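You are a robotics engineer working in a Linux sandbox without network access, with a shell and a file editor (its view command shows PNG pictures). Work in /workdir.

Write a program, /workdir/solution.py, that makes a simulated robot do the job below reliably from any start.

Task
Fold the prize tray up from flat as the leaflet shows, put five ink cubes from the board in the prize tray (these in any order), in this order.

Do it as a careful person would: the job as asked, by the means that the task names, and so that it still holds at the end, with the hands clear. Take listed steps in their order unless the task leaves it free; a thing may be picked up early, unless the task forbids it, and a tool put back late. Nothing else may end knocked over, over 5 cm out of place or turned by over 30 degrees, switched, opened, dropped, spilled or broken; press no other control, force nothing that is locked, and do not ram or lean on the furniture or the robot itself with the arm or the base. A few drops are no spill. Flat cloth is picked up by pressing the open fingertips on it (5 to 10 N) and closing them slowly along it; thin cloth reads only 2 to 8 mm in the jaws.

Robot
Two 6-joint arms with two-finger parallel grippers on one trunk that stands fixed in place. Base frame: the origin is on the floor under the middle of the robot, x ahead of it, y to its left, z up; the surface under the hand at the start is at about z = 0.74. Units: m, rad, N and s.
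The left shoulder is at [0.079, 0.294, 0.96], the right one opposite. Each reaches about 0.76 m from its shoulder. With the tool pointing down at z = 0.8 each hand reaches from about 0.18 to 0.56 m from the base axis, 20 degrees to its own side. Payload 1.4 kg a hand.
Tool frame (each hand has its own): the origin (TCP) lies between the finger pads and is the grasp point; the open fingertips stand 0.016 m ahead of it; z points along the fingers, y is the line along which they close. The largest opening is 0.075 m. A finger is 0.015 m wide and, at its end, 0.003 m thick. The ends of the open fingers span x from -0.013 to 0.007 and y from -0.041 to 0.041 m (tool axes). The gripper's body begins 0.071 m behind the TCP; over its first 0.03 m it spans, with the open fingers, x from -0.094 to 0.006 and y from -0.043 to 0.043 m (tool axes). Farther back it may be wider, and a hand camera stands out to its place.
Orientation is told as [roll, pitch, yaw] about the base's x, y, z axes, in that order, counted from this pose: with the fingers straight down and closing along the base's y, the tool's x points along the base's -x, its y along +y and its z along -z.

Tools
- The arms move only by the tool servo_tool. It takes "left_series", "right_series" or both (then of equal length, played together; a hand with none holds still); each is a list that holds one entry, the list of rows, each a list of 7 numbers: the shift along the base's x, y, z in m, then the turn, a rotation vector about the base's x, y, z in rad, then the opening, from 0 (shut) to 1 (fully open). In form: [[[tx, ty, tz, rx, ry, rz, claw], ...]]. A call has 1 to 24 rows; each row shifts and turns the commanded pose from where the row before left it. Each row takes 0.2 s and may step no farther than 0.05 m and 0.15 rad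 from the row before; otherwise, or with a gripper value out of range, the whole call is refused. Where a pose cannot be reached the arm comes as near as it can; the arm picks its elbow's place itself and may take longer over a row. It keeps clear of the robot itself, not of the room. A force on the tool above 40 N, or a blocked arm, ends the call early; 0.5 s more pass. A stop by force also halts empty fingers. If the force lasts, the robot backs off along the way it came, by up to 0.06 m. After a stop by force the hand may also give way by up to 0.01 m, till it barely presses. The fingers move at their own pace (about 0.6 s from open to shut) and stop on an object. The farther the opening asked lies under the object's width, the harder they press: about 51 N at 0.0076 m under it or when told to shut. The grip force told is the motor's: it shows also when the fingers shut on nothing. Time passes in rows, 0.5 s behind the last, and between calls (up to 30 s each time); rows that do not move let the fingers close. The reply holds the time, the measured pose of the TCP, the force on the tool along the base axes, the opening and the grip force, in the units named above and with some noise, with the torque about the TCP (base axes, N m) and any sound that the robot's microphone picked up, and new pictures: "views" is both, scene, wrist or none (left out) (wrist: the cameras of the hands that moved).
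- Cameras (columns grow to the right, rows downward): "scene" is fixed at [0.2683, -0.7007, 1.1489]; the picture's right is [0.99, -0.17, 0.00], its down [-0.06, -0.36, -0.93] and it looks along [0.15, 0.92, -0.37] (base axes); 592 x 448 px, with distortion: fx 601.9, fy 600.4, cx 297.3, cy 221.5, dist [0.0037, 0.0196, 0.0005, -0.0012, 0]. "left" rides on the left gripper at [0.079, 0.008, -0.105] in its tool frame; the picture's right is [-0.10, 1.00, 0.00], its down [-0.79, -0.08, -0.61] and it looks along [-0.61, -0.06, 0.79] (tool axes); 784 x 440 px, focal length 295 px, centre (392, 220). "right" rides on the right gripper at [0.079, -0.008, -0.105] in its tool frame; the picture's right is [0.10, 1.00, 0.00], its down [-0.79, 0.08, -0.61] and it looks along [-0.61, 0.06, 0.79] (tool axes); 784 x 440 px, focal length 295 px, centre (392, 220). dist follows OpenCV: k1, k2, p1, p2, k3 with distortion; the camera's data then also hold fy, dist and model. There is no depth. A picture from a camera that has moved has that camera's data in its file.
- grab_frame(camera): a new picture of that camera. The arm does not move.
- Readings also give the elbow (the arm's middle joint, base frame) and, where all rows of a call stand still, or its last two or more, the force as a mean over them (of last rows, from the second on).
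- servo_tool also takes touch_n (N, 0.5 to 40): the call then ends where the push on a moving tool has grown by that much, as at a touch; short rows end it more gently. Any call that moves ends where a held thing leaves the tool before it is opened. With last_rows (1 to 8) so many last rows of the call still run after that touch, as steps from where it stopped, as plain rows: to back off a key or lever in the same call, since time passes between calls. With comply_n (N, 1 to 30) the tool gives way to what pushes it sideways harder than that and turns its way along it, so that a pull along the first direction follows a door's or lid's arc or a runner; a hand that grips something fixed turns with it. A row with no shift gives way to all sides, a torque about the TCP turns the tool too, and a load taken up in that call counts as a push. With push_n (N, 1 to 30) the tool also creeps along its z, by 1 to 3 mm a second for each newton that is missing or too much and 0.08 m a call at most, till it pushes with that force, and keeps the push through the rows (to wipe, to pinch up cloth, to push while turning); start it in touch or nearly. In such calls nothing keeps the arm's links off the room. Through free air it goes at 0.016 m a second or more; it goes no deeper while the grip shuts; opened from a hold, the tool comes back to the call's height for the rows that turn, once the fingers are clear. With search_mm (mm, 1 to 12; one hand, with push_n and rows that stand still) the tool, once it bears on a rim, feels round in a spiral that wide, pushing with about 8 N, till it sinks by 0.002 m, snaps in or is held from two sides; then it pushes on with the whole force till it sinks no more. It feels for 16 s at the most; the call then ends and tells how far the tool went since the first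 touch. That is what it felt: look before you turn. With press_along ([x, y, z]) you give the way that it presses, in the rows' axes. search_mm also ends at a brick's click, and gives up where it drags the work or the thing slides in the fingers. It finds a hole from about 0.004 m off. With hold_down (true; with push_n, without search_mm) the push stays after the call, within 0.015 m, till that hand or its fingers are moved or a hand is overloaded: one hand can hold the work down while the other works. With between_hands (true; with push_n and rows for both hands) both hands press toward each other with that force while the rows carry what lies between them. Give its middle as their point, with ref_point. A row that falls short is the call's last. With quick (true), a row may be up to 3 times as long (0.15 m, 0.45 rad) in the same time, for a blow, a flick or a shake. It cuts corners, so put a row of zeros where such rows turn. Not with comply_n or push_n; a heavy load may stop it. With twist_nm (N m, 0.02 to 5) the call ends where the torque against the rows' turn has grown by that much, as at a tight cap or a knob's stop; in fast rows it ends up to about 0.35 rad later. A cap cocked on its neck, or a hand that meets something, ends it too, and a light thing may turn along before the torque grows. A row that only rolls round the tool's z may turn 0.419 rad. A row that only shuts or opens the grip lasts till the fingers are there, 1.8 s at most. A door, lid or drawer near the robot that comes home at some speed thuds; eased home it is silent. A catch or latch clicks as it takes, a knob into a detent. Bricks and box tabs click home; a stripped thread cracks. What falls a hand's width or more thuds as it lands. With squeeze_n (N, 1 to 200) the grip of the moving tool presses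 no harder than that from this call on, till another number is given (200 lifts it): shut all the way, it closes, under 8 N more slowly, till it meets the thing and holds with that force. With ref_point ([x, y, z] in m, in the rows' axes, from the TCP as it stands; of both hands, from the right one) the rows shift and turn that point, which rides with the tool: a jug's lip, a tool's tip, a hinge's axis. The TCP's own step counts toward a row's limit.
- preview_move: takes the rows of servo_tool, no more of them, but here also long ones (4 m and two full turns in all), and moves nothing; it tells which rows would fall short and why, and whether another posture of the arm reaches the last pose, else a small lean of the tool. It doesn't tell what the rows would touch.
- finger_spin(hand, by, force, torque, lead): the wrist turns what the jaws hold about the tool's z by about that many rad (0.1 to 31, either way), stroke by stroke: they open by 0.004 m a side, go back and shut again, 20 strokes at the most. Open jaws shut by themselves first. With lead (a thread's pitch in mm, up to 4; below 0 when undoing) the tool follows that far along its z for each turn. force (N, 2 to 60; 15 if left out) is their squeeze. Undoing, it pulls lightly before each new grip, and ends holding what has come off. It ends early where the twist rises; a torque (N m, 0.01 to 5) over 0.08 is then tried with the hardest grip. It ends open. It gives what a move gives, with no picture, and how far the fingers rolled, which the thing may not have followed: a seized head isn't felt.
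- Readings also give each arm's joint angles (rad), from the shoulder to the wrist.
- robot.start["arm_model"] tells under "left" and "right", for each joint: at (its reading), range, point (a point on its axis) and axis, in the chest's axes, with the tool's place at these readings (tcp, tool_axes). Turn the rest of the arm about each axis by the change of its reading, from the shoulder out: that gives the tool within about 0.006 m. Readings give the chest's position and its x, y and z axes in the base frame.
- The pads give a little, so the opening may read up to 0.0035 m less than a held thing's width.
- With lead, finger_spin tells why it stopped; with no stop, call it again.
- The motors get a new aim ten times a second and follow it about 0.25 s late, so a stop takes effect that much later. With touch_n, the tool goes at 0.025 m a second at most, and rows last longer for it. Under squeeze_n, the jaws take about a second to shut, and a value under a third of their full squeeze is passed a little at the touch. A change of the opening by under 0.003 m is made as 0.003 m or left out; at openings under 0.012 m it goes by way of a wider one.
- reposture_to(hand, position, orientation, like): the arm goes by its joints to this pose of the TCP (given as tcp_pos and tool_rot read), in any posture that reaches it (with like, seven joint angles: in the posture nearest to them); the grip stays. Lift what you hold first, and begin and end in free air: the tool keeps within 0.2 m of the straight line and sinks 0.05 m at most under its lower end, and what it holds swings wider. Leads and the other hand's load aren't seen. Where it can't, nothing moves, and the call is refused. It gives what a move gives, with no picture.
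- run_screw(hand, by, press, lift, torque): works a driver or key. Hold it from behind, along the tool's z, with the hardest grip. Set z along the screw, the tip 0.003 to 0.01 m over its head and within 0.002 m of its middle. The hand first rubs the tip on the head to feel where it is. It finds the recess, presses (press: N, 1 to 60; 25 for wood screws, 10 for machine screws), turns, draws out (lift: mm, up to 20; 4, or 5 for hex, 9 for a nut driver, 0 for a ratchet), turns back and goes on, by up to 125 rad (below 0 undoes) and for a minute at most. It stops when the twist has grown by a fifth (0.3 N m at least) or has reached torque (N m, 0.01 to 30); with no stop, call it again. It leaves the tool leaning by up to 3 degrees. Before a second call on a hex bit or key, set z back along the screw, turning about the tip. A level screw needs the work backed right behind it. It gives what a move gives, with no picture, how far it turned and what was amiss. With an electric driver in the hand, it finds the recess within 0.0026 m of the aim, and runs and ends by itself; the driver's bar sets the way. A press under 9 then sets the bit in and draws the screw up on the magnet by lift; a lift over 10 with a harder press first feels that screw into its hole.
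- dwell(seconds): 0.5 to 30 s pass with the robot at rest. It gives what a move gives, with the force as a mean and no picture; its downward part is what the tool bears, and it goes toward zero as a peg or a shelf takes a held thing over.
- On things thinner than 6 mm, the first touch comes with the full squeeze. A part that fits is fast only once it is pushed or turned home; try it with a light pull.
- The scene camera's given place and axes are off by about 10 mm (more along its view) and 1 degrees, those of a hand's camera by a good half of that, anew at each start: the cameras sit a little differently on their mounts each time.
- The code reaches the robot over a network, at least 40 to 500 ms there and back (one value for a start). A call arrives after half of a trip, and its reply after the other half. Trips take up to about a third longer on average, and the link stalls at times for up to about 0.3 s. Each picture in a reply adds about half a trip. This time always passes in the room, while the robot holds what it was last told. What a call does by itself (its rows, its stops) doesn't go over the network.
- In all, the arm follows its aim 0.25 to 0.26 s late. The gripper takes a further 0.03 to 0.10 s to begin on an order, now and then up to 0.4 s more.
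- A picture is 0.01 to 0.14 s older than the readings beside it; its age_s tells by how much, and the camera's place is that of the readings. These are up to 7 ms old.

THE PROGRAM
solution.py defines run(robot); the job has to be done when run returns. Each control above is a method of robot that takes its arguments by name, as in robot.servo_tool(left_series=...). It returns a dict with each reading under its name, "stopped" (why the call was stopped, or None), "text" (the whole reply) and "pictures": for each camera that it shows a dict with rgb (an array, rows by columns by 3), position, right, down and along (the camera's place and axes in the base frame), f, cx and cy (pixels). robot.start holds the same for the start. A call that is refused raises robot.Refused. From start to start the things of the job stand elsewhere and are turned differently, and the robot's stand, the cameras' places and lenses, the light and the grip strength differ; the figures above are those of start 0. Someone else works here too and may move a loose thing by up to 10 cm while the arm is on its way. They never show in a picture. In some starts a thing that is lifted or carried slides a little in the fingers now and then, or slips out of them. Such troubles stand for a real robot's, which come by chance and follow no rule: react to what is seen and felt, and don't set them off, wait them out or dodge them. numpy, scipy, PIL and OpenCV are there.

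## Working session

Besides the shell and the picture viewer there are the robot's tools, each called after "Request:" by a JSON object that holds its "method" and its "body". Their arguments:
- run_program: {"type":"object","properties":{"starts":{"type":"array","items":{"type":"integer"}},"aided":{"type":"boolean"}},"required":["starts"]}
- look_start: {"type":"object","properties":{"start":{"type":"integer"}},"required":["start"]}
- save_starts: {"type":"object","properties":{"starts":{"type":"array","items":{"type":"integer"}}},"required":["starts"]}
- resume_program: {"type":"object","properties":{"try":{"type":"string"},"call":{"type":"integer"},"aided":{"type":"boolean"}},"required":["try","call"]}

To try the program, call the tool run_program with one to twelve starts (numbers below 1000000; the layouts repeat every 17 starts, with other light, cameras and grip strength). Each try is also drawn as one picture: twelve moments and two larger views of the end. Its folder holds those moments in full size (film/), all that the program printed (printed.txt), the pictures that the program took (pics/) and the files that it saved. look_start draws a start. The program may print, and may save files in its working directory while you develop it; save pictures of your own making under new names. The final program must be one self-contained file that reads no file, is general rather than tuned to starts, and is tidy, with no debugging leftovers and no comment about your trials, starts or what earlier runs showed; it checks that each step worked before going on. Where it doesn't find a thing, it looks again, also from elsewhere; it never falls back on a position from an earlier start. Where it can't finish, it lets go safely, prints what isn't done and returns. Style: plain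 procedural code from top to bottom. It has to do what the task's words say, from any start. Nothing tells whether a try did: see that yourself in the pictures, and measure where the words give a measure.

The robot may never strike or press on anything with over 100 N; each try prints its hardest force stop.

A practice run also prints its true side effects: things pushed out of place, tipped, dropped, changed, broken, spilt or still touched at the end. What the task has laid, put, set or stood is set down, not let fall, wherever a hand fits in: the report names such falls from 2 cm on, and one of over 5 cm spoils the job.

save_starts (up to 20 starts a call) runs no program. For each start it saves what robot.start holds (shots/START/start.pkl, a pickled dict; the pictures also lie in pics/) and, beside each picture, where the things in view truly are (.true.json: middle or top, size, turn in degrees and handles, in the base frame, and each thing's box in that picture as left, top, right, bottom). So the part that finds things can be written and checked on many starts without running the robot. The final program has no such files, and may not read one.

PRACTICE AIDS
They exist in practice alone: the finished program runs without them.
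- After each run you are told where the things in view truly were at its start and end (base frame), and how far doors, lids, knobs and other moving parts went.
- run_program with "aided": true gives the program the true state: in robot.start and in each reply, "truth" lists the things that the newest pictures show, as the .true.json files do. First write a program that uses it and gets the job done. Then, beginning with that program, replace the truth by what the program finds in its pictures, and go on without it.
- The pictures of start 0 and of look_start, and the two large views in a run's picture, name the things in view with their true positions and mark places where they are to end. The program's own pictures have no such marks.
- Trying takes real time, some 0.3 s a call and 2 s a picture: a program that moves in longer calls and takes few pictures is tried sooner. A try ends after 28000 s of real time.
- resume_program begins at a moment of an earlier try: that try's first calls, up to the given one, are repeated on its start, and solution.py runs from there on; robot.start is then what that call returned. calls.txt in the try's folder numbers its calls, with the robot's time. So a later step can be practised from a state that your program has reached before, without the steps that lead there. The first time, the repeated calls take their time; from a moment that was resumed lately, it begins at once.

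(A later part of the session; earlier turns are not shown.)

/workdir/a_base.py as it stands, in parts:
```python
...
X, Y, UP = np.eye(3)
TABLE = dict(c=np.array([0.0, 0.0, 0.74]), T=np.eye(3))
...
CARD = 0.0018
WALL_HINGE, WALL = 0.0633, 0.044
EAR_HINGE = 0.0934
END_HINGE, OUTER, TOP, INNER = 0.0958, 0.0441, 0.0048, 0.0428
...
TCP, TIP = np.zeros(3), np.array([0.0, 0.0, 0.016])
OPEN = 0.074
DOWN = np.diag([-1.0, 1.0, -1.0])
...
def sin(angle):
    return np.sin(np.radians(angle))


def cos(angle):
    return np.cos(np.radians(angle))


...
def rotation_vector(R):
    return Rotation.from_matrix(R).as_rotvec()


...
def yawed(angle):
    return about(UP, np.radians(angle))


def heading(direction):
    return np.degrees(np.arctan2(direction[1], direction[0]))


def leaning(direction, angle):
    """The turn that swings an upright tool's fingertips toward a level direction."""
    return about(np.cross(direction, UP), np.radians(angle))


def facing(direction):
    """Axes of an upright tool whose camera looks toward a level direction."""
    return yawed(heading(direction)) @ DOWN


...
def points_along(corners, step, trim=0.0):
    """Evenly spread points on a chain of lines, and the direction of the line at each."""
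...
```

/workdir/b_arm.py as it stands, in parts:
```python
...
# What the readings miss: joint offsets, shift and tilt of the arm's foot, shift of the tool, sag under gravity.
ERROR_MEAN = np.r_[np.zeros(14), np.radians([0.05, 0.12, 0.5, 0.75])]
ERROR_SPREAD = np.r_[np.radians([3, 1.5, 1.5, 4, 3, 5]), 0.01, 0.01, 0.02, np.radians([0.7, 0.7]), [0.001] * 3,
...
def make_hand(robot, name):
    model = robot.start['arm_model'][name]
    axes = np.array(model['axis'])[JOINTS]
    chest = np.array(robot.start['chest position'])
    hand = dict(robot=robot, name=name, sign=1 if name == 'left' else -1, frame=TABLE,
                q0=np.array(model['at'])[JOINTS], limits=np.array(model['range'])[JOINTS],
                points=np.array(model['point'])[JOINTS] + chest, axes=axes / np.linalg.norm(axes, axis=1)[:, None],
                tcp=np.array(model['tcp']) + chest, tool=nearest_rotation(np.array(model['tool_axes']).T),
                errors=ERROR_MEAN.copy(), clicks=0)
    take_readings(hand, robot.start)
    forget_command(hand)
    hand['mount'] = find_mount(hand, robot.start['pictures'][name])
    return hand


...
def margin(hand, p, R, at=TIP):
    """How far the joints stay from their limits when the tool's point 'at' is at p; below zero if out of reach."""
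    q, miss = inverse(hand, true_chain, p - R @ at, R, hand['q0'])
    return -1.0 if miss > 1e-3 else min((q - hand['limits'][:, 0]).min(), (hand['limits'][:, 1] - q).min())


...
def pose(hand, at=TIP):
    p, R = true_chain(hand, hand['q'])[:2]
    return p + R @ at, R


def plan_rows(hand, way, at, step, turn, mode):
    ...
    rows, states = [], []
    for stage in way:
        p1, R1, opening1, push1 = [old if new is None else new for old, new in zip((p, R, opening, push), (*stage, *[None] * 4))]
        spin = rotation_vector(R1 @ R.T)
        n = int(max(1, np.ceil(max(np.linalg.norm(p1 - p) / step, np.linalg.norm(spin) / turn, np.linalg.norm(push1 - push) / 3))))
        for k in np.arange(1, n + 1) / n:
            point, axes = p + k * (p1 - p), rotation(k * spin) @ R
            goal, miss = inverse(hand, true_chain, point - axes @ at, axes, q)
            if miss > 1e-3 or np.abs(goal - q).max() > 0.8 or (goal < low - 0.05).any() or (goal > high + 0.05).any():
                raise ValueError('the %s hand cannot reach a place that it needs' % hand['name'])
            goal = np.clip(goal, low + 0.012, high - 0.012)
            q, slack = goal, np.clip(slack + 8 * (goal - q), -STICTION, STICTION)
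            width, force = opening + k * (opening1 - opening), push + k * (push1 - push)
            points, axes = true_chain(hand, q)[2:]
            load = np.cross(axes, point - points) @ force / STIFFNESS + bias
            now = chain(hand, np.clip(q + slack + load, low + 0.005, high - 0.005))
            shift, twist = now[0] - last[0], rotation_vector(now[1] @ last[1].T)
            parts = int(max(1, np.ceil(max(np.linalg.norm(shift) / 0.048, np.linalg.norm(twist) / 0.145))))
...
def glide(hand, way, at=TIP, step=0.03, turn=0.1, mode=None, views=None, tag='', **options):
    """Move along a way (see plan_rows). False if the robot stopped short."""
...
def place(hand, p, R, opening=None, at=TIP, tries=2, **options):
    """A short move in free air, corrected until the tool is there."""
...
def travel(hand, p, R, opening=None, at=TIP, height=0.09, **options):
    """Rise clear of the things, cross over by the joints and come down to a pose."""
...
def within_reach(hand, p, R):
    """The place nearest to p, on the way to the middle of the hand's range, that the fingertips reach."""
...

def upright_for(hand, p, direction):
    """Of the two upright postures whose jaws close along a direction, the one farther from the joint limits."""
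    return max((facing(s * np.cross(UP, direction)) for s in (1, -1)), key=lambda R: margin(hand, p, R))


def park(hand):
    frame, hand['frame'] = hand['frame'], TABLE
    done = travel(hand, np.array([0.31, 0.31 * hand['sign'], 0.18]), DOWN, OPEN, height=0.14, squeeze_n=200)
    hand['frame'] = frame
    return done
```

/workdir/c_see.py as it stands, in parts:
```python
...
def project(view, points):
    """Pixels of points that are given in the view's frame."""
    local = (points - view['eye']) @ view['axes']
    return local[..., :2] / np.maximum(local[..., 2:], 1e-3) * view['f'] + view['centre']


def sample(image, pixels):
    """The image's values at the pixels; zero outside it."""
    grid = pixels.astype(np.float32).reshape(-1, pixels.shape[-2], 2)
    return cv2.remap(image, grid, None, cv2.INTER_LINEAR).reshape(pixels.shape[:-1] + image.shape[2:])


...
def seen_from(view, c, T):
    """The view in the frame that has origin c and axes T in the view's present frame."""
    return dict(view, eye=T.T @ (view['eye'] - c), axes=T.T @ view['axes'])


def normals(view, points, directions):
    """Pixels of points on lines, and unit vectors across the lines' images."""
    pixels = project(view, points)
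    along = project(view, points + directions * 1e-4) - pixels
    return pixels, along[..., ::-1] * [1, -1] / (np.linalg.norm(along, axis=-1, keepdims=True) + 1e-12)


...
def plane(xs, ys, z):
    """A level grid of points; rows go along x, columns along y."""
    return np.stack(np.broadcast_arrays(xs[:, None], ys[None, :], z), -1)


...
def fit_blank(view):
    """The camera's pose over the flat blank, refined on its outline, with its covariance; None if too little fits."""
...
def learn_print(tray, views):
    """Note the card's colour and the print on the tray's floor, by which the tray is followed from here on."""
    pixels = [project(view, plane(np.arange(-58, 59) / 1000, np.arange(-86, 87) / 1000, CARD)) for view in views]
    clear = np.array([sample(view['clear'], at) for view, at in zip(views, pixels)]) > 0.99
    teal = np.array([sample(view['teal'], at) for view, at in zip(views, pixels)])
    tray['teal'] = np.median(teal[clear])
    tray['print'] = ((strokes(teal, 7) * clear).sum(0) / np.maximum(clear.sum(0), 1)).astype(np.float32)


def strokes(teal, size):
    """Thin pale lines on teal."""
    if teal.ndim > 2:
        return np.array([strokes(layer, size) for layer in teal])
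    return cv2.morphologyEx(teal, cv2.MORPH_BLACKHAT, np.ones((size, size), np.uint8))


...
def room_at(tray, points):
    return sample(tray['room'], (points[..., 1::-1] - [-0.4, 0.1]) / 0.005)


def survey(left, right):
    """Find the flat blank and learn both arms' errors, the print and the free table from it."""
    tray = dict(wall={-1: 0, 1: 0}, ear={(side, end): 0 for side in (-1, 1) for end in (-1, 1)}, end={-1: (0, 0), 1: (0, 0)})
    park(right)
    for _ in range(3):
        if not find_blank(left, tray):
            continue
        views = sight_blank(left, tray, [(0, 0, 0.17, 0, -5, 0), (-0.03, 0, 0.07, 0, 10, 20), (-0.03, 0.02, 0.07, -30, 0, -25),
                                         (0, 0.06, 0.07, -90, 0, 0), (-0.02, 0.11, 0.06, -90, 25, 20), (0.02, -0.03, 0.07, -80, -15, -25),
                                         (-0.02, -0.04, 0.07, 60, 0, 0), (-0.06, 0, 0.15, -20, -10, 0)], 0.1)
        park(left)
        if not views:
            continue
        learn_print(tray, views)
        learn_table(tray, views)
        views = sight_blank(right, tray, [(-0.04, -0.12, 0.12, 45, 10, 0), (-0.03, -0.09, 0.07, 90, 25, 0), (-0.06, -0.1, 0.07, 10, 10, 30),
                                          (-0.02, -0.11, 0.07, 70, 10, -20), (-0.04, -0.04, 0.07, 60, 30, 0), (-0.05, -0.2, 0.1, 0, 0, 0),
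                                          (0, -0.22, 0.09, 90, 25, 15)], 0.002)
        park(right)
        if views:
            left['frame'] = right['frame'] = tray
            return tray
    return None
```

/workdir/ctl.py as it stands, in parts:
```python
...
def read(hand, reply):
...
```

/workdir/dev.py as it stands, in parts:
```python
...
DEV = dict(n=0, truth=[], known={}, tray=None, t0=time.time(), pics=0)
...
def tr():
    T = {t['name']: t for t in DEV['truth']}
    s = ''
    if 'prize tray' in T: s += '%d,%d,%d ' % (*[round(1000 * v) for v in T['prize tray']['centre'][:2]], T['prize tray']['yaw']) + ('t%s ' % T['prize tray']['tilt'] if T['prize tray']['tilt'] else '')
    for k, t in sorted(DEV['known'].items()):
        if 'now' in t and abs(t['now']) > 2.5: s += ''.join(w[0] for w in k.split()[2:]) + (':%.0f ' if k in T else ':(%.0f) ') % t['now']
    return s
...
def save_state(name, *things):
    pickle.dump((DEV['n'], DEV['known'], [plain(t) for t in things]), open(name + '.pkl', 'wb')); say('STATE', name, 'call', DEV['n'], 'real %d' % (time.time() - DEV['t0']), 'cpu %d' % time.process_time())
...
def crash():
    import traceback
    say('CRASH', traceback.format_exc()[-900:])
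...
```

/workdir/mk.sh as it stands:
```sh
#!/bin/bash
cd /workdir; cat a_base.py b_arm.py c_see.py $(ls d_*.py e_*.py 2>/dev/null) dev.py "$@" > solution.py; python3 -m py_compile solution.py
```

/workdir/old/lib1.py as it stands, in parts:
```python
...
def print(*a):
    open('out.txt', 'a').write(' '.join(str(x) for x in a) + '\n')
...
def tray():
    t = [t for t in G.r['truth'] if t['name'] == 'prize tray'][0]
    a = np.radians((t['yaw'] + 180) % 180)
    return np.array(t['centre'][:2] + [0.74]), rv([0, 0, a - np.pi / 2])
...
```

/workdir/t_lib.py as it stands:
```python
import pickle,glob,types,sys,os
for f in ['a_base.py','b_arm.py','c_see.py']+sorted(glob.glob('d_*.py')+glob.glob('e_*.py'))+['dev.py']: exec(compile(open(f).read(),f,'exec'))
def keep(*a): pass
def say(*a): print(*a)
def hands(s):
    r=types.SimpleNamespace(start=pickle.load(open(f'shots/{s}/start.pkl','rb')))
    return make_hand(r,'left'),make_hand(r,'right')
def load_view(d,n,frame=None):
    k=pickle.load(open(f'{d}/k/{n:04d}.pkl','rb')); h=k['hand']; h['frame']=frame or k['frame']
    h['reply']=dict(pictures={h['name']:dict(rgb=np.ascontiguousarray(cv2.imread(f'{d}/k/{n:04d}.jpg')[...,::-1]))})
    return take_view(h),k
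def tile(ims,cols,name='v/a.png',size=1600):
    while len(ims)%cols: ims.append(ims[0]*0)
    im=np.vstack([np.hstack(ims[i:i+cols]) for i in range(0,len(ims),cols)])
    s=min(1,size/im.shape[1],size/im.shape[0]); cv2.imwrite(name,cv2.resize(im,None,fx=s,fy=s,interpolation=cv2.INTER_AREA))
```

```bash
cd /workdir && python3 - <<'E'
s=open('b_arm.py').read()
s=s.replace("ERROR_MEAN = np.r_[np.zeros(14), np.radians([0.05, 0.12, 0.5, 0.75])]","ERROR_MEAN = np.radians(np.r_[np.zeros(10), -1.2, np.zeros(3), 0.05, 0.12, 0.6, 0.8])")
s=s.replace("""            if miss > 1e-3 or np.abs(goal - q).max() > 0.8 or (goal < low - 0.05).any() or (goal > high + 0.05).any():
""","""            if miss > 0.01 or np.abs(goal - q).max() > 0.8 or (goal < low - 0.1).any() or (goal > high + 0.1).any():
""")
s=s.replace("""                errors=ERROR_MEAN.copy(), clicks=0)
""","""                errors=ERROR_MEAN.copy(), clicks=0)
    hand['limits'][2, 0] = 0.3  # keep the elbow a little bent
""")
s=s.replace("np.array([0.31, 0.31 * hand['sign'], 0.18])","np.array([0.3, 0.4 * hand['sign'], 0.18])")
open('b_arm.py','w').write(s)
s=open('c_see.py').read()
s=s.replace("(0, -0.22, 0.09, 90, 25, 15)], 0.002)","(0, -0.22, 0.09, 90, 25, 15)], 1e-5)")
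s=s.replace("strokes(teal, 7)","strokes(teal, 15)")
s+='''# ---------------------------------------------------------------- following the tray and its flaps

def match_print(view, tray, cell, reach, yaws):
    """Best fit of the floor's print near the origin of the view's frame: likeness (0 to 1), shift, turn."""
    half, slack = int(0.105 / cell), int(reach / cell)
    steps = np.arange(-half - slack, half + slack + 1) * cell
    pixels = project(view, plane(steps, steps, CARD))
    clear = (sample(view['clear'], pixels) > 0.99).astype(np.float32)
    teal = sample(cv2.GaussianBlur(view['teal'], (0, 0), 500 * cell), pixels)
    seen = strokes(np.where(clear > 0, teal, 0).astype(np.float32), int(0.015 / cell) | 1) * clear
    known = cv2.GaussianBlur(tray['print'], (0, 0), 400 * cell)
    grid = plane(steps[slack:-slack], steps[slack:-slack], 0.0)
    scores = []
    for yaw in yaws:
        at = (grid @ yawed(yaw))[..., 1::-1] * 1000 + [86, 58]
        inside = sample(np.ones_like(known), at)
        pattern = sample(known, at) - inside * known.mean()
        power = np.maximum(cv2.matchTemplate(seen ** 2, inside, cv2.TM_CCORR), 0.3 * np.sum(pattern ** 2))
        scores.append(cv2.matchTemplate(seen, pattern, cv2.TM_CCORR) / np.sqrt(power * np.sum(pattern ** 2)))
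    scores = np.pad(scores, 1, mode='reflect')
    peak = np.array(np.unravel_index(np.argmax(scores[1:-1, 1:-1, 1:-1]), np.array(scores.shape) - 2)) + 1
    top = scores[tuple(peak)]
    low, high = (np.array([scores[tuple(peak + s * step)] for step in np.eye(3, dtype=int)]) for s in (-1, 1))
    k, i, j = peak - 1 + 0.5 * (low - high) / np.minimum(low - 2 * top + high, -1e-9)
    return top, np.array([i - slack, j - slack, 0]) * cell, yawed(np.interp(k, np.arange(len(yaws)), yaws))


def track(hand, tray, yaws=range(-40, 41, 4)):
    """Set the tray's place by the hand's picture. Gives the view in the tray's new frame, or None if it isn't found."""
    view = take_view(hand)
    _, shift, turn = match_print(view, tray, 0.003, 0.15, yaws)
    likeness, more, further = match_print(seen_from(view, shift, turn), tray, 0.001, 0.005, np.arange(-4, 4.1, 1))
    shift, turn = shift + turn @ more, turn @ further
    DEV['track'] = '%.2f %s %.1f' % (likeness, (shift[:2] * 1000).round(), heading(turn[:, 0]))  # DEV
    if likeness < 0.35:
        say('lost', DEV['n'], DEV['track'])  # DEV
        return None
    tray.update(c=tray['c'] + tray['T'] @ shift, T=tray['T'] @ turn)
    return dict(seen_from(view, shift, turn), moved=np.linalg.norm(shift) + 0.1 * np.linalg.norm(rotation_vector(turn)))


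def wall_point(side, wall, up, along, ear=0.0):
    """A point of a long wall or its ear that lies so far from the wall's hinge and along it when flat."""
    beyond = np.maximum(0, np.abs(along) - EAR_HINGE)
    inward = beyond * sin(ear)
    return np.stack(np.broadcast_arrays(side * (WALL_HINGE + up * cos(wall) - inward * sin(wall)),
                                        along - np.sign(along) * beyond * (1 - cos(ear)),
                                        CARD / 2 + up * sin(wall) + inward * cos(wall)), -1)


def end_point(end, outer, curl, across, length):
    """A point of an end flap that lies so far from its hinge when flat; curl is the bend from outer to inner wall."""
    angles = outer, outer + np.maximum(0, 0.72 * (curl - 50)), outer + curl
    parts = np.minimum(length, OUTER), np.clip(length - OUTER, 0, TOP), np.maximum(0, length - OUTER - TOP)
    return np.stack(np.broadcast_arrays(across, end * (END_HINGE + sum(part * cos(a) for part, a in zip(parts, angles))),
                                        CARD / 2 + sum(part * sin(a) for part, a in zip(parts, angles))), -1)


def evidence(views, tray, shape, edges, faces):
    """For each guess of a flap's shape: how many of its edge points show an edge, less its face points that aren't teal."""
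    points, directions = (np.vstack(parts) for parts in zip(*(points_along(np.array(edge) / 1000, 0.005) for edge in edges)))
    on_edge, ahead, on_face = (shape(*flat.T) for flat in (points, points + 0.001 * directions, np.array(faces) / 1000))
    total = 0
    for view in views:
        teal = np.clip(view['teal'] / tray['teal'], 0.2, 0.9)
        pixels, across = normals(view, on_edge, ahead - on_edge)
        step = np.abs(sample(teal, pixels + 1.5 * across) - sample(teal, pixels - 1.5 * across))
        total = total + np.sum(np.minimum(step / 0.35, 1) * sample(view['clear'], pixels), -1)
        pixels = project(view, on_face)
        total = total - np.sum((sample(teal, pixels) < 0.45) * sample(view['clear'], pixels), -1)
    return total


def measure_flaps(views, tray, ends):
    """Set the angles of the long walls, and of the ears and end flaps at the given ends."""
    for side in (-1, 1):
        angles = np.arange(-2, 112.0)
        score = evidence(views, tray, lambda up, along: wall_point(side, angles[:, None], up, along),
                         [[(44, -92), (44, 92)]], [(36, along) for along in range(-85, 86, 10)])
        for end in (-1, 1):
            score = score + evidence(views, tray, lambda up, along: wall_point(side, angles[:, None], up, end * along, tray['ear'][side, end]),
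                                     [[(42.4, 96), (40, 128), (26.7, 153.3), (5, 153.3)]], [(30, 110), (28, 130), (15, 145)]) * (tray['ear'][side, end] < 8)
        tray['wall'][side] = wall = angles[np.argmax(score)]
        for end in ends if wall > 60 else ():
            angles = np.arange(-6, 150.0)
            score = evidence(views, tray, lambda up, along: wall_point(side, wall, up, end * along, angles[:, None]),
                             [[(42.4, 96), (40, 128), (26.7, 153.3), (5, 153.3)]], [(30, 110), (28, 130), (15, 145)])
            tray['ear'][side, end] = angles[np.argmax(score)]
    for end in ends:
        outer, curl = (grid.reshape(-1, 1) for grid in np.meshgrid(np.arange(-2, 100.0, 2), np.arange(-4, 196.0, 2)))
        score = evidence(views, tray, lambda across, length: end_point(end, outer, curl, across, length),
                         [[(-64, 2), (-64, 44)], [(64, 2), (64, 44)], [(-61, 49), (-58, 91.7), (58, 91.7), (61, 49)]],
                         [(across, length) for across in (-50, -25, 0, 25, 50) for length in (20, 38, 56, 70, 85)])
        tray['end'][end] = outer[np.argmax(score), 0], curl[np.argmax(score), 0]


'''
open('c_see.py','w').write(s)
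E
cat > t_old.py <<'E'
exec(open('t_lib.py').read())
n,kn,(L,R,tray)=pickle.load(open('runs/047_start11/cal.pkl','rb'))
views=[]
for f in sorted(glob.glob('runs/047_start11/k/*.pkl'))[1:8]:
    v,k=load_view('runs/047_start11',int(f[-8:-4]),tray); w=fit_blank(v)
    if w: views.append(w)
learn_print(tray,views); del views
L3=hands(3)[0]
known={}
for r in ['030','031','032','040','042','044','045']:
    K=pickle.load(open(glob.glob('runs/%s*'%r)[0]+'/pics.pkl','rb'))
    for i,k in enumerate(K):
        if k['cam']!='left': continue
        for kk in K[i:i+2]: known.update({t['name']:t for t in kk['truth'] or []})
        if i%4 and r in('030','031'): continue
        t=known['prize tray']; a=lambda n: known.get('prize tray '+n,{}).get('now',0)
        c0=np.array(t['centre'][:2]+[0.74]); T0=yawed(t['yaw']-90)
        tray.update(c=c0+[0.02,-0.01,0],T=yawed(7)@T0)
        L3['frame']=tray; L3['width']=k['width']; L3['reply']=dict(pictures=dict(left=k['pic']))
        tv=take_view
        def fake(h):
            v=tv(h); v.update(eye=k['camera'][0],axes=k['camera'][1]); return seen_from(v,tray['c'],tray['T'])
        take_view=fake; t0=time.time(); v=track(L3,tray); t1=time.time(); take_view=tv
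        if not v: continue
        for sd,nm in ((-1,'back'),(1,'front')): tray['ear'][sd,1]=a('right %s ear'%nm)
        measure_flaps([v],tray,[1])
        print(r,k['n'],DEV['track'][:4],((tray['c']-c0)[:2]*1000).round(),'%.1f'%heading((T0.T@tray['T'])[:,0]),'w %d/%d %d/%d'%(tray['wall'][-1],a('back wall'),tray['wall'][1],a('front wall')),
          'e %d/%d %d/%d'%(tray['ear'][-1,1],a('right back ear'),tray['ear'][1,1],a('right front ear')),'end %d/%d %d/%d'%(tray['end'][1][0],a('right outer wall'),tray['end'][1][1],a('right wall top')+a('right inner wall')))
print(t1-t0,time.time()-t1)
E
python3 t_old.py
```

```text
030 38 0.77 [0. 1.] 0.0 w -2/0 0/0 e 0/0 0/0 end 76/0 90/0
030 56 0.77 [-0.  1.] 0.7 w 12/17 1/0 e 0/0 0/0 end 94/0 132/0
030 74 0.76 [0. 1.] 0.2 w 53/51 0/0 e 0/0 0/0 end 98/0 132/0
030 90 0.72 [1. 1.] 0.2 w 69/67 2/0 e 129/0 0/0 end 98/0 140/0
030 106 0.73 [-0.  0.] 0.7 w 75/73 2/0 e 128/-1 0/0 end 98/0 126/0
030 122 0.72 [0. 1.] 0.6 w 78/76 2/0 e 122/0 0/0 end 98/0 140/0
030 138 0.73 [2. 2.] 0.7 w 79/76 19/25 e 132/-1 0/0 end 80/0 120/0
030 155 0.69 [1. 2.] 0.6 w 78/76 62/60 e 131/-1 130/0 end 86/0 128/0
030 171 0.71 [2. 2.] 0.8 w 78/75 74/72 e 130/-1 121/0 end 92/0 128/0
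030 186 0.71 [2. 2.] 1.0 w 78/75 80/78 e 130/0 121/0 end 82/0 122/0
030 202 0.71 [2. 2.] 0.2 w 78/75 83/81 e 130/0 130/-2 end 76/0 110/0
030 218 0.78 [2. 1.] 0.4 w 77/75 82/81 e 128/0 137/-2 end 76/0 110/0
031 237 0.74 [0. 0.] 0.2 w 82/80 83/81 e 121/0 134/-2 end 88/0 58/0
031 252 0.72 [1. 1.] 0.2 w 85/83 82/81 e 121/-1 118/-2 end 76/0 62/0
031 268 0.72 [1. 1.] 0.5 w 85/82 83/81 e 130/-1 125/-2 end 86/0 128/0
031 283 0.80 [ 1. -1.] 0.7 w 81/83 82/81 e 41/41 -2/-2 end -2/0 4/0
031 299 0.76 [ 0. -1.] 0.3 w 74/78 83/81 e 63/64 -1/-1 end -2/0 0/0
031 315 0.81 [ 0. -1.] 1.0 w 79/77 83/81 e 82/81 56/54 end 2/0 -4/0
031 330 0.76 [ 0. -2.] 0.6 w 79/77 79/76 e 82/80 76/78 end 0/0 4/0
031 346 0.42 [ 1. -1.] 0.1 w 85/86 46/76 e -6/81 78/78 end -2/0 -4/0
031 362 0.60 [-1. -2.] 0.3 w 73/81 79/76 e 149/80 79/78 end 92/0 182/0
031 378 0.79 [-0. -2.] 0.2 w 103/81 80/78 e 131/80 90/77 end 74/0 148/0
032 332 0.76 [-0. -2.] 0.5 w 79/77 77/76 e 82/80 77/78 end 2/0 -2/0
032 341 0.75 [ 0. -1.] 1.3 w 83/80 84/82 e 82/81 80/79 end 2/0 6/8
032 350 0.73 [ 0. -1.] 0.8 w 85/82 84/82 e 84/81 77/79 end 0/0 12/12
032 358 0.73 [ 1. -1.] 0.7 w 86/83 82/82 e 83/81 78/79 end -2/0 20/16
032 366 0.74 [ 1. -1.] 1.3 w 81/83 84/82 e 83/81 109/79 end 0/0 24/19
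032 375 0.73 [ 0. -0.] 0.9 w 86/83 83/82 e 83/81 78/79 end 0/0 22/23
032 384 0.77 [ 1. -1.] 0.6 w 86/83 84/82 e 83/81 123/79 end 0/0 42/38
032 392 0.77 [ 0. -0.] 1.0 w 81/82 85/82 e 82/81 80/79 end 0/0 50/46
032 400 0.68 [ 3. -2.] 0.8 w 76/82 82/82 e 81/81 110/79 end -2/0 48/47
032 408 0.77 [ 1. -1.] 0.9 w 81/82 84/82 e 82/81 119/79 end -2/0 66/62
032 415 0.76 [ 0. -0.] 0.4 w 80/83 83/82 e 82/81 119/79 end -2/0 76/72
032 423 0.78 [0. 0.] 0.7 w 82/83 69/64 e 81/81 78/78 end -2/1 76/72
032 431 0.77 [ 1. -0.] 0.6 w 79/83 71/64 e 81/81 78/78 end -2/1 76/72
032 439 0.77 [1. 0.] 0.8 w 80/83 69/64 e 81/81 78/78 end -2/0 76/72
032 448 0.78 [-0.  0.] 0.8 w 81/83 70/64 e 81/81 78/78 end 0/0 76/71
032 457 0.77 [ 0. -0.] 0.8 w 80/83 69/65 e 80/80 80/78 end 18/19 76/72
032 466 0.79 [ 0. -1.] 1.1 w 83/80 65/64 e 82/81 80/78 end 44/42 68/68
040 393 0.71 [ 0. -2.] 0.4 w 86/83 84/82 e 83/81 76/78 end -2/42 40/38
040 402 0.55 [ 2. -3.] 0.7 w 74/83 83/81 e 75/81 95/78 end 4/0 162/114
040 406 0.48 [ 2. -1.] 1.1 w 86/83 -2/82 e 82/81 78/78 end 94/0 178/57
040 408 0.69 [ 1. -1.] 0.4 w 79/83 15/82 e 79/81 78/78 end -2/0 62/57
042 410 0.70 [ 1. -1.] 0.4 w 79/83 14/82 e 82/81 78/78 end -2/0 62/57
042 418 0.58 [2. 9.] 1.1 w 83/83 84/82 e 80/81 39/79 end 0/0 188/98
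042 424 0.77 [ 1. -1.] 1.1 w 81/83 83/82 e 83/81 80/79 end 0/0 102/98
044 426 0.76 [ 1. -0.] 1.3 w 81/83 84/82 e 83/81 80/79 end 0/0 174/98
044 443 0.80 [ 1. -2.] 0.8 w 83/80 -2/78 e 83/81 79/79 end 36/0 66/66
044 459 0.72 [ 1. -1.] 0.2 w 85/83 17/78 e 119/83 82/82 end 58/55 106/108
045 459 0.50 [0. 0.] 0.4 w 82/87 23/78 e 121/89 89/89 end 94/90 186/180
045 465 0.53 [-0.  0.] 0.0 w 87/87 36/78 e 132/89 89/89 end 94/89 186/180
045 471 0.47 [-3.  3.] 1.3 w 88/87 8/78 e 122/90 90/90 end 92/90 186/180
045 477 0.46 [-4.  2.] 1.4 w 89/87 6/78 e 88/89 89/89 end 96/89 190/179
045 481 0.67 [ 2. -1.] 0.3 w 81/87 5/78 e 85/89 89/89 end 88/89 192/179
0.06331133842468262 0.05687141418457031
```

```bash
cd /workdir && python3 - <<'E'
s=open('b_arm.py').read()
old=s[s.index("def upright_for"):s.index("def park")]
new='''def upright_for(hand, p, direction):
    """Of the two upright postures whose jaws close along a direction, the easier one to take."""
    now = pose(hand)[1]
    return max((facing(s * np.cross(UP, direction)) for s in (1, -1)),
               key=lambda R: min(0.6, margin(hand, p, R)) - 0.03 * np.linalg.norm(rotation_vector(R @ now.T)))


'''
s=s.replace(old,new)
open('b_arm.py','w').write(s)
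s=open('c_see.py').read()
s=s.replace("np.sum(np.minimum(step / 0.35, 1) * sample(view['clear'], pixels), -1)","np.sum((np.minimum(step / 0.35, 1) - 0.25) * sample(view['clear'], pixels), -1)")
s+='''def find_again(hand, tray):
    """Look for the tray from higher up and from several sides."""
    hand['frame'] = TABLE
    for offset in (0 * X, 0.1 * Y, -0.1 * Y, 0.08 * X, -0.08 * X):
        hand['frame'] = TABLE
        travel(hand, within_reach(hand, np.r_[tray['c'][:2], 0.2] + offset, DOWN), DOWN, OPEN, views='wrist', squeeze_n=200)
        hand['frame'] = tray
        if track(hand, tray, range(-180, 180, 4)):
            return
    raise ValueError('the tray is not to be seen')


def look(hand, tray, focus, out, ends=()):
    """Look down on a part of the tray from two stands, and measure the tray's place and its flaps."""
    views = []
    for _ in range(6):
        R = upright_for(hand, focus + 0.1 * UP, out)
        k = 1 - 2 * len(views)
        stand = within_reach(hand, focus + k * (0.045 * out + 0.02 * R[:, 0]) + 0.12 * UP, R)
        if stand is None:
            out = np.cross(UP, out)
            continue
        travel(hand, stand, R, OPEN, views='wrist', squeeze_n=200)
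        DEV['focus'] = focus, out, ends, len(views)  # DEV
        view = track(hand, tray)
        DEV['focus'] = None  # DEV
        if not view:
            find_again(hand, tray)
        views = views + [view] if view and view['moved'] < 0.03 else []
        if len(views) == 2:
            measure_flaps(views, tray, ends)
            compare(tray, ends)  # DEV
            return
    raise ValueError('the tray does not come into clear view')


def still_there(hand, tray):
    """Refine the tray's place from the picture that the hand took on arriving above it. False if it was moved."""
    view = track(hand, tray)
    return not view or view['moved'] < 0.012


'''
open('c_see.py','w').write(s)
E
cat >> dev.py <<'E'
AIDED = True
def compare(tray, ends):
    K = DEV['known']
    if 'prize tray' not in K: return say(DEV['n'], '==', seen_text(tray))
    f = 1 if yawed(K['prize tray']['yaw'] - 90)[:, 1] @ tray['T'][:, 1] > 0 else -1
    a = lambda n: K.get('prize tray ' + n, {}).get('now', 0.0)
    S, N = {-f: 'back', f: 'front'}, {-f: 'left', f: 'right'}
    true = dict(wall={s: a(S[s] + ' wall') for s in S}, ear={(s, e): a('%s %s ear' % (N[e], S[s])) for s in S for e in N},
                end={e: (a(N[e] + ' outer wall'), a(N[e] + ' wall top') + a(N[e] + ' inner wall')) for e in N})
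    bad = [abs(true['wall'][s] - tray['wall'][s]) for s in S] + [abs(true['ear'][s, e] - tray['ear'][s, e]) for s in S for e in ends] + [abs(x - y) for e in ends for x, y in zip(true['end'][e], tray['end'][e])]
    say(DEV['n'], '==', tr(), *(['SEEN', seen_text(tray)] if max(bad) > 7 else []))
    if AIDED: tray.update(true)
def seen_text(tray):
    return 'w %d %d' % (tray['wall'][-1], tray['wall'][1]) + ''.join(' [%+d: e %d %d o %d c %d]' % (e, tray['ear'][-1, e], tray['ear'][1, e], *tray['end'][e]) for e in (-1, 1))
E
cat > d_fold.py <<'E'
# ---------------------------------------------------------------- moving the tray

def awkwardness(tray, centres, end):
    """How badly each place suits the tray, with the given end to the left and still to be folded."""
    near = 0.075 if min(tray['wall'].values()) > 60 else 0.118
    back = 0.12 if tray['end'][-end][0] > 60 else 0.2
    needs = np.array([(-0.06, -back, 4), (0, -back, 4), (0.06, -back, 4), (0.125, -0.1, 2), (0.125, 0.1, 2), (-near, -0.05, 1),
                      (-near, 0.05, 1), (-0.045, 0.15, 0.5), (0.045, 0.15, 0.5), (0, 0.2, 0.1)])
    lack = np.maximum(0, 0.008 - room_at(tray, centres[:, None, :2] + needs[:, :2]))
    x, y = centres[:, 0], centres[:, 1]
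    return lack @ needs[:, 2] + 0.15 * np.abs(x - 0.385) + np.maximum(0, 0.35 - x) + 0.08 * np.abs(y - 0.15)


def best_place(tray, end):
    """The best place for the tray, and how much worse its present one is."""
    centres = plane(np.arange(0.34, 0.47, 0.005), np.arange(-0.05, 0.35, 0.005), TABLE['c'][2]).reshape(-1, 3)
    cost = awkwardness(tray, centres, end)
    return centres[np.argmin(cost)], awkwardness(tray, tray['c'][None], end)[0] - cost.min()


def drag(hand, tray, goal):
    """Draw the flat blank toward a place with the fingertips pressed lightly on it."""
    shift = tray['T'].T @ (goal - tray['c'])
    along = shift / np.linalg.norm(shift)
    spot = 0.04 * along + CARD * UP
    R = leaning(tray['T'].T @ X, 12) @ tray['T'].T @ DOWN
    if travel(hand, spot + 0.06 * UP, R, 0.05, views='wrist') and still_there(hand, tray) and place(hand, spot + 0.006 * UP, R):
        glide(hand, [(spot,), (None, None, None, -DRAG * UP)], step=0.005, tag='drag on')
        glide(hand, [(None, None, None, 0.6 * DRAG * along - DRAG * UP), (spot + shift,), ()], step=0.008, tag='dragged')
        glide(hand, [(pose(hand)[0] + 0.06 * UP,)], mode='free', tag='drag off')


def carry(hand, tray, goal, turn):
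    """Take the tray by a long wall, slide it to a place and turn it there as far as the wrist allows."""
    shift = tray['T'].T @ (goal - tray['c'])
    stages = [(0 * X, 0), (shift / 2, 0), (shift, 0)] + [(shift, a) for a in np.linspace(0, turn, int(abs(turn) / 10) + 2)[1:]]
    ways = []
    for side, wall in tray['wall'].items():
        for R in (leaning(side * X, wall - 90) @ facing(s * Y) for s in (1, -1) if wall > 60):
            way, worst = [], 0.3
            for offset, angle in stages:
                stage = offset + yawed(angle) @ wall_point(side, wall, 0.02, 0.0), yawed(angle) @ R
                spare = margin(hand, *stage)
                if spare < 0.08:
                    break
                way, worst = way + [stage], min(worst, spare)
            ways.append((len(way) + worst, way))
    way = max(ways, key=lambda option: option[0])[1]
    if len(way) < 2:
        raise ValueError('no long wall of the tray is within reach')
    p, R = way[0]
    if not (travel(hand, p - 0.055 * R[:, 2], R, 0.03, views='wrist', squeeze_n=200) and still_there(hand, tray) and place(hand, p, R)):
        return
    if glide(hand, [(None, None, 0.0), (), ()], squeeze_n=30, tag='wall gripped') and hand['width'] < 0.006:
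        glide(hand, [(point + 0.004 * UP, axes) for point, axes in way] + [way[-1], ()], step=0.015, tag='carried %d' % len(way))
    p, R = pose(hand)
    glide(hand, [(None, None, 0.03), (), (), (p - 0.05 * R[:, 2],)], mode='free', squeeze_n=200, tag='let go')
    if len(way) > 2:
        expect_move(tray, way[0], (p, R))


def expect_move(tray, before, after):
    """Take the tray to have gone along with the hand, until the next look."""
    turn = yawed(heading((after[1] @ before[1].T)[:, 0]))
    shift = (after[0] - turn @ before[0]) * [1, 1, 0]
    tray.update(c=tray['c'] + tray['T'] @ shift, T=tray['T'] @ turn)


def settle(hand, tray, end):
    """Bring the tray to a good place with the given end to the left. True if it had to be moved."""
    for moves in range(6):
        turn = (90 - heading(end * tray['T'][:, 1]) + 240) % 360 - 240  # a half turn swings that end past the robot's side
        goal, gain = best_place(tray, end)
        if abs(turn) < 14 and gain < 0.012:
            return moves > 0
        say('-- settle', goal, gain, turn)  # DEV
        carry(hand, tray, goal, turn)
        look(hand, tray, 0 * X, Y)
    raise ValueError('the tray does not let itself be moved')


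# ---------------------------------------------------------------- folding with one hand
# One finger pins the card to the table while the other bends a flap. A 'pinch' holds the pinned spot,
# the direction 'out' from there to the other finger, and the tool's upright axes.

def pin_tip(pinch, width):
    return TIP - np.sign(pinch['upright'][:, 1] @ pinch['out']) * width / 2 * Y


def pinch_pose(pinch, roll, width):
    """Place and axes of the tool when it is rolled about the pinning fingertip, which lifts the other one."""
    R = leaning(pinch['out'], roll) @ pinch['upright']
    return pinch['spot'] + 0.003 * max(0, sin(roll)) * UP - R @ pin_tip(pinch, width), R


def note_spot(hand, pinch):
    pinch['spot'] = np.r_[pose(hand, pin_tip(pinch, hand['width']))[0][:2], CARD]


def plan_pinch(hand, hinge, out, inset, most, aside=0.0):
    """The pinch, inset from a hinge, in the posture that can roll farthest; 'top' tells how far, up to 'most'."""
    options = []
    for along in (np.cross(UP, out), np.cross(out, UP)):
        pinch = dict(spot=hinge - inset * out - aside * along + CARD * UP, out=out, upright=facing(along), hinge=hinge, top=-1)
        for roll in np.linspace(0, most, 10):
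            if margin(hand, *pinch_pose(pinch, roll, 0.065), TCP) < 0.07:
                break
            pinch['top'] = roll
        options.append((pinch['top'] - 2 * np.linalg.norm(rotation_vector(pinch['upright'] @ pose(hand)[1].T)), pinch))
    return max(options, key=lambda option: option[0])[1]


def land(hand, tray, pinch, roll, press, width=OPEN):
    p, R = pinch_pose(pinch, roll, width)
    done = (travel(hand, p + 0.06 * UP, R, width, TCP, views='wrist', squeeze_n=200) and still_there(hand, tray)
            and place(hand, p + 0.006 * UP, R, width, TCP) and glide(hand, [(p,), (None, None, None, -press * UP)], TCP, step=0.005))
    note_spot(hand, pinch)
    return done


def leave(hand, pinch, width=OPEN):
    """Let the flap spring back while the card is still pinned, then lift off."""
    if hand['push'][2] > -1:
        return glide(hand, [(None, None, width), (), (pose(hand)[0] + 0.03 * UP,)], mode='free', squeeze_n=200)
    roll = np.degrees(rotation_vector(pose(hand)[1] @ pinch['upright'].T) @ np.cross(pinch['out'], UP))
    hand['opening'] = hand['width']
    note_spot(hand, pinch)
    way = [(*pinch_pose(pinch, roll, w), w, -8 * UP) for w in np.linspace(hand['width'], width, int(abs(width - hand['width']) / 0.01) + 2)]
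    return glide(hand, way + [(), (way[-1][0] + 0.05 * UP, None, None, 0 * UP)], TCP, squeeze_n=200)


def lift_flap(hand, tray, pinch, length, rest):
    """Catch a low flap's edge on the free finger's pad and roll the hand, which bends the flap some way up."""
    reach, height = length * cos(rest), length * sin(rest)
    if not land(hand, tray, pinch, -2, 20):
        return
    width = (pinch['hinge'] - pinch['spot']) @ pinch['out'] + reach
    hand['opening'] = width - 0.014
    if not glide(hand, [pinch_pose(pinch, -1.5, width), ()], TCP, squeeze_n=17, tag='closed %.1f' % (width * 1000)):
        return
    note_spot(hand, pinch)
    angles = np.arange(rest, 125)
    ahead, above = hand['width'] - reach + length * cos(angles), length * sin(angles)
    span = np.hypot(ahead, above)
    rolls = np.degrees(np.arctan2(above, ahead) - np.arcsin(np.minimum(1, height / span)))
    widths = np.sqrt(np.maximum(0, span ** 2 - height ** 2))
    top = min(pinch['top'], np.interp(60, angles - rolls, rolls))
    hand['opening'] = np.interp(top, rolls, widths) - 0.012
    glide(hand, [pinch_pose(pinch, roll, np.interp(roll, rolls, widths)) for roll in np.linspace(0, top, int(top / 7) + 2)[1:]], TCP, turn=0.14, tag='rolled %d' % top)


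def fold_flap(hand, tray, pinch, peak, radius):
    """Close the jaws on a steep flap, so that the free fingertip bends it past square to the peak angle."""
    if not land(hand, tray, pinch, 0, 22):
        return
    inset = (pinch['hinge'] - pinch['spot']) @ pinch['out']
    way = [(*pinch_pose(pinch, 2, 0.068), 0.068)]
    for angle in np.arange(peak, 79, -12)[::-1]:
        roll = min(pinch['top'], heading([inset + radius * cos(angle) + CARD * sin(angle), radius * sin(angle) - CARD * cos(angle)]))
        width = min(0.066, (inset * sin(angle) + CARD) / sin(angle - roll))
        way.append((*pinch_pose(pinch, roll, width), width))
    glide(hand, way + [()], TCP, squeeze_n=25, turn=0.07, tag='folded %d in%.0f' % (peak, inset * 1000))


def wall_pinch(hand, side, rest):
    return plan_pinch(hand, side * WALL_HINGE * X, side * X, min(0.046, 0.0695 - WALL * cos(rest) - 0.002 * (rest > 5)), 36)


def bend_wall(hand, tray, side):
    """One stroke that brings a long wall nearer to upright."""
    rest = tray['wall'][side] if tray['wall'][side] > 4 else 0
    pinch = wall_pinch(hand, side, rest)
    if rest < 45:
        lift_flap(hand, tray, pinch, WALL, rest)
    elif rest < 65:
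        fold_flap(hand, tray, pinch, 142, 0.026)
    else:
        fold_flap(hand, tray, pinch, 158, 0.031)
    leave(hand, pinch)


def ear_pinches(hand, side, end):
    """The pinches that draw an ear in from straight, from first to last."""
    spot = np.array([0.016 * side, 0.074 * end, CARD])
    turns = [yawed(-side * end * angle) for angle in (60, 50, 40, 30, 20, 10, 2, 0, 0, 0)]
    options = [[dict(spot=spot, out=turn @ (end * Y), upright=turn @ facing(s * X)) for turn in turns] for s in (1, -1)]
    spare = [min(margin(hand, *pinch_pose(pinch, 10, OPEN), TCP) for pinch in (pinches[0], pinches[-1])) for pinches in options]
    return options[np.argmax(spare)] if max(spare) > 0.08 else None


def bend_ear(hand, tray, side, end):
    """One stroke that brings an ear nearer to square."""
    if tray['ear'][side, end] < 40:
        # One finger pins the floor; the other swings round from outside and draws the ear in.
        first, *others = ear_pinches(hand, side, end)
        pinch = first
        if land(hand, tray, first, 10, 12):
            widths = OPEN, OPEN, 0.07, 0.064, 0.054, 0.044, 0.034, 0.024, 0.014
            glide(hand, [(*pinch_pose(dict(pinch, spot=first['spot']), 10, w), w) for pinch, w in zip(others, widths)] + [()], TCP, squeeze_n=12, tag='ear turned')
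            pinch = others[-1]
        leave(hand, pinch)
    else:
        # One finger pins the end flap; as the jaws open, the back of the other pushes the ear past square.
        upright = upright_for(hand, np.array([0.03 * side, 0.11 * end, 0]), Y)
        across = 0.043 if upright[0, 0] * side > 0 else 0.02
        pinch = dict(spot=np.array([across * side, 0.143 * end, CARD]), out=-end * Y, upright=upright)
        if land(hand, tray, pinch, 8, 14, 0.014):
            glide(hand, [(*pinch_pose(pinch, 8, w), w) for w in np.linspace(0.014, OPEN, 8)[1:]] + [()], TCP, tag='ear creased')
        leave(hand, pinch, 0.03)


def bend_inner_wall(hand, tray, end):
    rest = tray['end'][end][1] if tray['end'][end][1] > 4 else 0
    length = INNER + TOP / 2
    inset = min(0.03, 0.0695 - length * cos(rest) - 0.002 * (rest > 5))
    pinch = plan_pinch(hand, end * (END_HINGE + OUTER + TOP / 2) * Y, end * Y, inset, 34, 0.008)
    lift_flap(hand, tray, pinch, length, rest)
    leave(hand, pinch)


def crease_top(hand, tray, end):
    """Press the inner wall flat on the free pad and roll, which breaks the second crease of the narrow top."""
    pinch = plan_pinch(hand, end * END_HINGE * Y, end * Y, -0.028, 16, 0.008)
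    if land(hand, tray, pinch, 1, 25, 0.06):
        flush = 0.0505 - (pinch['spot'] - pinch['hinge']) @ pinch['out']
        if glide(hand, [(*pinch_pose(pinch, 1, w), w) for w in np.linspace(0.06, flush + 0.004, 5)[1:]] + [()], TCP, squeeze_n=16, tag='near'):
            hand['opening'] = 0.003
            for roll, less in ((1, 0), (9, 0.004), (16, 0.008)):
                if not glide(hand, [pinch_pose(pinch, roll, flush - less), ()], TCP, tag='top %d' % roll):
                    break
    leave(hand, pinch)


# ---------------------------------------------------------------- closing an end with both hands

def hold_floor(hand, tray, end):
    """Pin the floor near the other end, leaning away from the end that is being closed."""
    for lean, along in ((26, 0.052), (34, 0.042), (42, 0.032)):
        spot = -along * end * Y + CARD * UP
        R = leaning(end * Y, lean) @ tray['T'].T @ yawed(heading(end * tray['T'][:, 1]) - 90) @ DOWN
        if min(margin(hand, spot, R), margin(hand, spot - 0.07 * R[:, 2], R)) > 0.08:
            return (travel(hand, spot - 0.07 * R[:, 2], R, 0.0, views='wrist', squeeze_n=200) and still_there(hand, tray)
                    and place(hand, spot + 0.007 * UP, R) and glide(hand, [(spot,), (None, None, None, -15 * UP)], step=0.005, tag='hold %d' % lean))
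    raise ValueError('the right hand cannot reach the tray')


def release_floor(hand):
    p, R = pose(hand)
    glide(hand, [(p - 0.07 * R[:, 2], R, None, 0 * UP)])
    park(hand)


def erect(hand, tray, end):
    """Grip the inner wall and pull the outer wall up by it."""
    upright = upright_for(hand, end * END_HINGE * Y + 0.03 * UP, Y)

    def grip(outer, curl):
        return end_point(end, outer, curl, 0.0, OUTER + TOP + 0.022), leaning(end * Y, np.clip(outer + curl - 90, -20, 20)) @ upright

    p, R = grip(*tray['end'][end])
    if not (travel(hand, p - 0.05 * R[:, 2], R, 0.03, height=0.11, squeeze_n=200) and place(hand, p, R, tag='start')
            and glide(hand, [(None, None, 0.0), ()], squeeze_n=30, tag='gripped')):
        return
    for outer, top, total in ((30, 62, 102), (55, 80, 105), (70, 90, 108), (80, 95, 110), (45, 75, 110)):
        s, h = np.array([[cos(a), sin(a)] for a in (outer, top, total)]).T @ [OUTER, TOP, 0.022]
        stage = np.array([0, end * (END_HINGE + s), h + CARD / 2]), leaning(end * Y, total - 90) @ upright
        if not glide(hand, [stage, ()], step=0.005, mode='follow' if outer != 45 else 'free', tag='raised %d' % outer):
            break
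    p, R = pose(hand)
    glide(hand, [(None, None, 0.05), (), (), (p - 0.03 * R[:, 2],), (p + 0.06 * UP, upright)], mode='free', squeeze_n=200, tag='away')


def tuck(hand, tray, end):
    """One finger pushes the outer wall upright while the other rolls the inner wall over the ears and down inside them."""
    upright = upright_for(hand, end * END_HINGE * Y + 0.03 * UP, Y)
    pinch = dict(out=-end * Y, upright=upright)

    def outer_tip(outside, height, lean, width):
        R = leaning(-end * Y, lean) @ upright
        return np.array([0, end * (END_HINGE + outside / 1000), height / 1000]) - R @ pin_tip(pinch, width / 1000), R, width / 1000

    if not (travel(hand, *outer_tip(75, 75, 30, 32), TCP, height=0.11, squeeze_n=200) and place(hand, *outer_tip(70, 34, 30, 32), TCP, tag='start')):
        return False
    return all(glide(hand, [outer_tip(*stage), ()], TCP, step=0.006, mode='follow', squeeze_n=20, tag='tuck %d %d' % stage[:2])
               for stage in ((42, 34, 30, 32), (24, 35, 30, 32), (10, 35, 28, 32), (7, 33, 10, 30), (6, 26, 0, 24), (4, 20, 0, 15)))


def latch(hand, end):
    """Squeeze the double wall lightly and slide down it until both tabs have clicked into the floor."""
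    upright = upright_for(hand, end * END_HINGE * Y + 0.03 * UP, Y)
    heard = hand['clicks']
    for squeeze in (9, 7, 11, 9):
        spot = end * (END_HINGE - 0.003) * Y
        place(hand, spot + 0.034 * UP, upright, 0.013, squeeze_n=200, tag='up')
        glide(hand, [(spot + 0.03 * UP, None, 0.0), (), (), ()], squeeze_n=squeeze, tag='shut %d' % squeeze)
        for height, press in ((0.024, 1.4), (0.012, 1.7)):
            glide(hand, [(spot + height * UP, None, None, -press * squeeze * UP), ()], tag='slid')
        glide(hand, [(None, None, 0.013, 0 * UP), ()], squeeze_n=200)
        if hand['clicks'] >= heard + 2:
            return True
    return False


def close_end(left, right, tray, end):
    focus = end * 0.12 * Y
    travel(left, end * 0.19 * Y + 0.13 * UP, upright_for(left, focus, Y), OPEN)
    latched = False
    if hold_floor(right, tray, end):
        for _ in range(3):
            if tray['end'][end][0] < 26:
                erect(left, tray, end)
                look(left, tray, focus, end * Y, [end])
        if tray['end'][end][0] >= 26:
            latched = tuck(left, tray, end) and latch(left, end)
            glide(left, [(None, None, 0.035), (), (pose(left)[0] * [1, 1, 0] + 0.09 * UP,)], mode='free', squeeze_n=200, tag='away')
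    release_floor(right)
    return latched


# ---------------------------------------------------------------- the leaflet's steps

def left_end(tray):
    return 1 if tray['T'][1, 1] > 0 else -1


def raise_long_walls(hand, tray):
    end = left_end(tray)
    for _ in range(5):
        ease = {side: min(wall_pinch(hand, side, rest)['top'] for rest in (0, 60)) - 0.1 * side * end for side in (-1, 1)}
        if max(ease.values()) > 29:
            break
        say('-- drag', ease, best_place(tray, end))  # DEV
        drag(hand, tray, best_place(tray, end)[0])
        look(hand, tray, 0 * X, Y)
    for side in sorted(ease, key=ease.get, reverse=True):
        for _ in range(25):
            if tray['wall'][side] >= 78:
                break
            if tray['wall'][-side] > 60:
                settle(hand, tray, end)
            bend_wall(hand, tray, side)
            look(hand, tray, side * WALL_HINGE * X, side * X)
        if tray['wall'][side] < 70:
            raise ValueError('a long wall does not stay up')


def turn_in_ears(hand, tray, end):
    for _ in range(14):
        look(hand, tray, end * 0.11 * Y, end * Y, [end])
        if settle(hand, tray, left_end(tray)):
            continue
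        low = min((-1, 1), key=tray['wall'].get)
        side = min((-1, 1), key=lambda side: tray['ear'][side, end])
        if tray['wall'][low] < 68:
            bend_wall(hand, tray, low)
        elif tray['ear'][side, end] < 74:
            bend_ear(hand, tray, side, end)
        else:
            return
    raise ValueError('the ears do not stay in')


def fold_end(left, right, tray, end):
    creases = 0
    for _ in range(30):
        outer, curl = tray['end'][end]
        if settle(left, tray, end):
            pass
        elif outer < 15 and (min(tray['ear'][side, end] for side in (-1, 1)) < 68 or min(tray['wall'].values()) < 66):
            turn_in_ears(left, tray, end)
        elif outer < 15 and curl < 45:
            bend_inner_wall(left, tray, end)
        elif outer < 15 and curl < 86 and creases < 3:
            crease_top(left, tray, end)
            creases += 1
        else:
            save_state('close%d_%d' % (end, DEV['n']), left, right, tray)  # DEV
            latched = close_end(left, right, tray, end)
            look(left, tray, end * 0.11 * Y, end * Y, [end])
            if tray['end'][end][0] > 80 and tray['end'][end][1] > 165:
                return
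            if DEV.get('once'): raise ValueError('not latched')  # DEV
        look(left, tray, end * 0.12 * Y, end * Y, [end])
    raise ValueError('an end wall does not latch')


def fold_tray(left, right, tray):
    raise_long_walls(left, tray)
    save_state('walls', left, right, tray)  # DEV
    end = left_end(tray)
    turn_in_ears(left, tray, end)
    if all(ear_pinches(left, side, -end) and margin(left, np.array([0.04 * side, -0.15 * end, 0.06]), upright_for(left, 0 * X, Y)) > 0.1 for side in (-1, 1)):
        turn_in_ears(left, tray, -end)
        look(left, tray, end * 0.12 * Y, end * Y, [end])
    save_state('ears', left, right, tray)  # DEV
    fold_end(left, right, tray, end)
    save_state('end1', left, right, tray)  # DEV
    fold_end(left, right, tray, -end)
    save_state('end2', left, right, tray)  # DEV


E
cat > x2.py <<'E'
DRAG = 5
def run(robot):
    try:
        DEV['once'] = True
        L, R = make_hand(robot, 'left'), make_hand(robot, 'right')
        tray = survey(L, R)
        save_state('cal', L, R, tray)
        fold_tray(L, R, tray)
    except Exception: crash()
E
./mk.sh x2.py; python3 - <<'E'
exec(open('t_lib.py').read())
for s in (1,6,11,14,15):
    n,kn,(L,R,tray)=pickle.load(open(f'runs/047_start{s}/cal.pkl','rb')); L['frame']=R['frame']=tray
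    e=left_end(tray); a=best_place(tray,e); tray['wall']={-1:80,1:80}; b=best_place(tray,e); tray['end'][-e]=(90,180); c=best_place(tray,e)
    print(s,tray['c'].round(3),e,*[(x[0][:2].round(3),round(x[1],3)) for x in (a,b,c)],[wall_pinch(L,sd,0)['top'] for sd in (-1,1)],[ear_pinches(L,sd,-e) is not None for sd in (-1,1)])
E
```

```text
1 [0.465 0.13  0.74 ] 1 (array([0.435, 0.14 ]), np.float64(0.053)) (array([0.39 , 0.105]), np.float64(0.062)) (array([0.39 , 0.105]), np.float64(0.011)) [np.float64(24.0), np.float64(36.0)] [True, True]
6 [0.446 0.235 0.74 ] 1 (array([0.385, 0.265]), np.float64(0.269)) (array([0.385, 0.265]), np.float64(0.269)) (array([0.385, 0.185]), np.float64(0.013)) [np.float64(36.0), np.float64(36.0)] [True, True]
11 [0.396 0.307 0.74 ] 1 (array([0.385, 0.295]), np.float64(0.004)) (array([0.385, 0.295]), np.float64(0.004)) (array([0.385, 0.215]), np.float64(0.011)) [np.float64(36.0), np.float64(36.0)] [True, True]
14 [0.51  0.072 0.74 ] 1 (array([0.435, 0.09 ]), np.float64(0.012)) (array([0.39, 0.09]), np.float64(0.019)) (array([0.39, 0.09]), np.float64(0.019)) [np.float64(12.0), -1] [False, False]
15 [0.395 0.038 0.74 ] 1 (array([0.39 , 0.085]), np.float64(0.013)) (array([0.385, 0.09 ]), np.float64(0.015)) (array([0.385, 0.09 ]), np.float64(0.005)) [np.float64(28.0), np.float64(36.0)] [True, True]
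```

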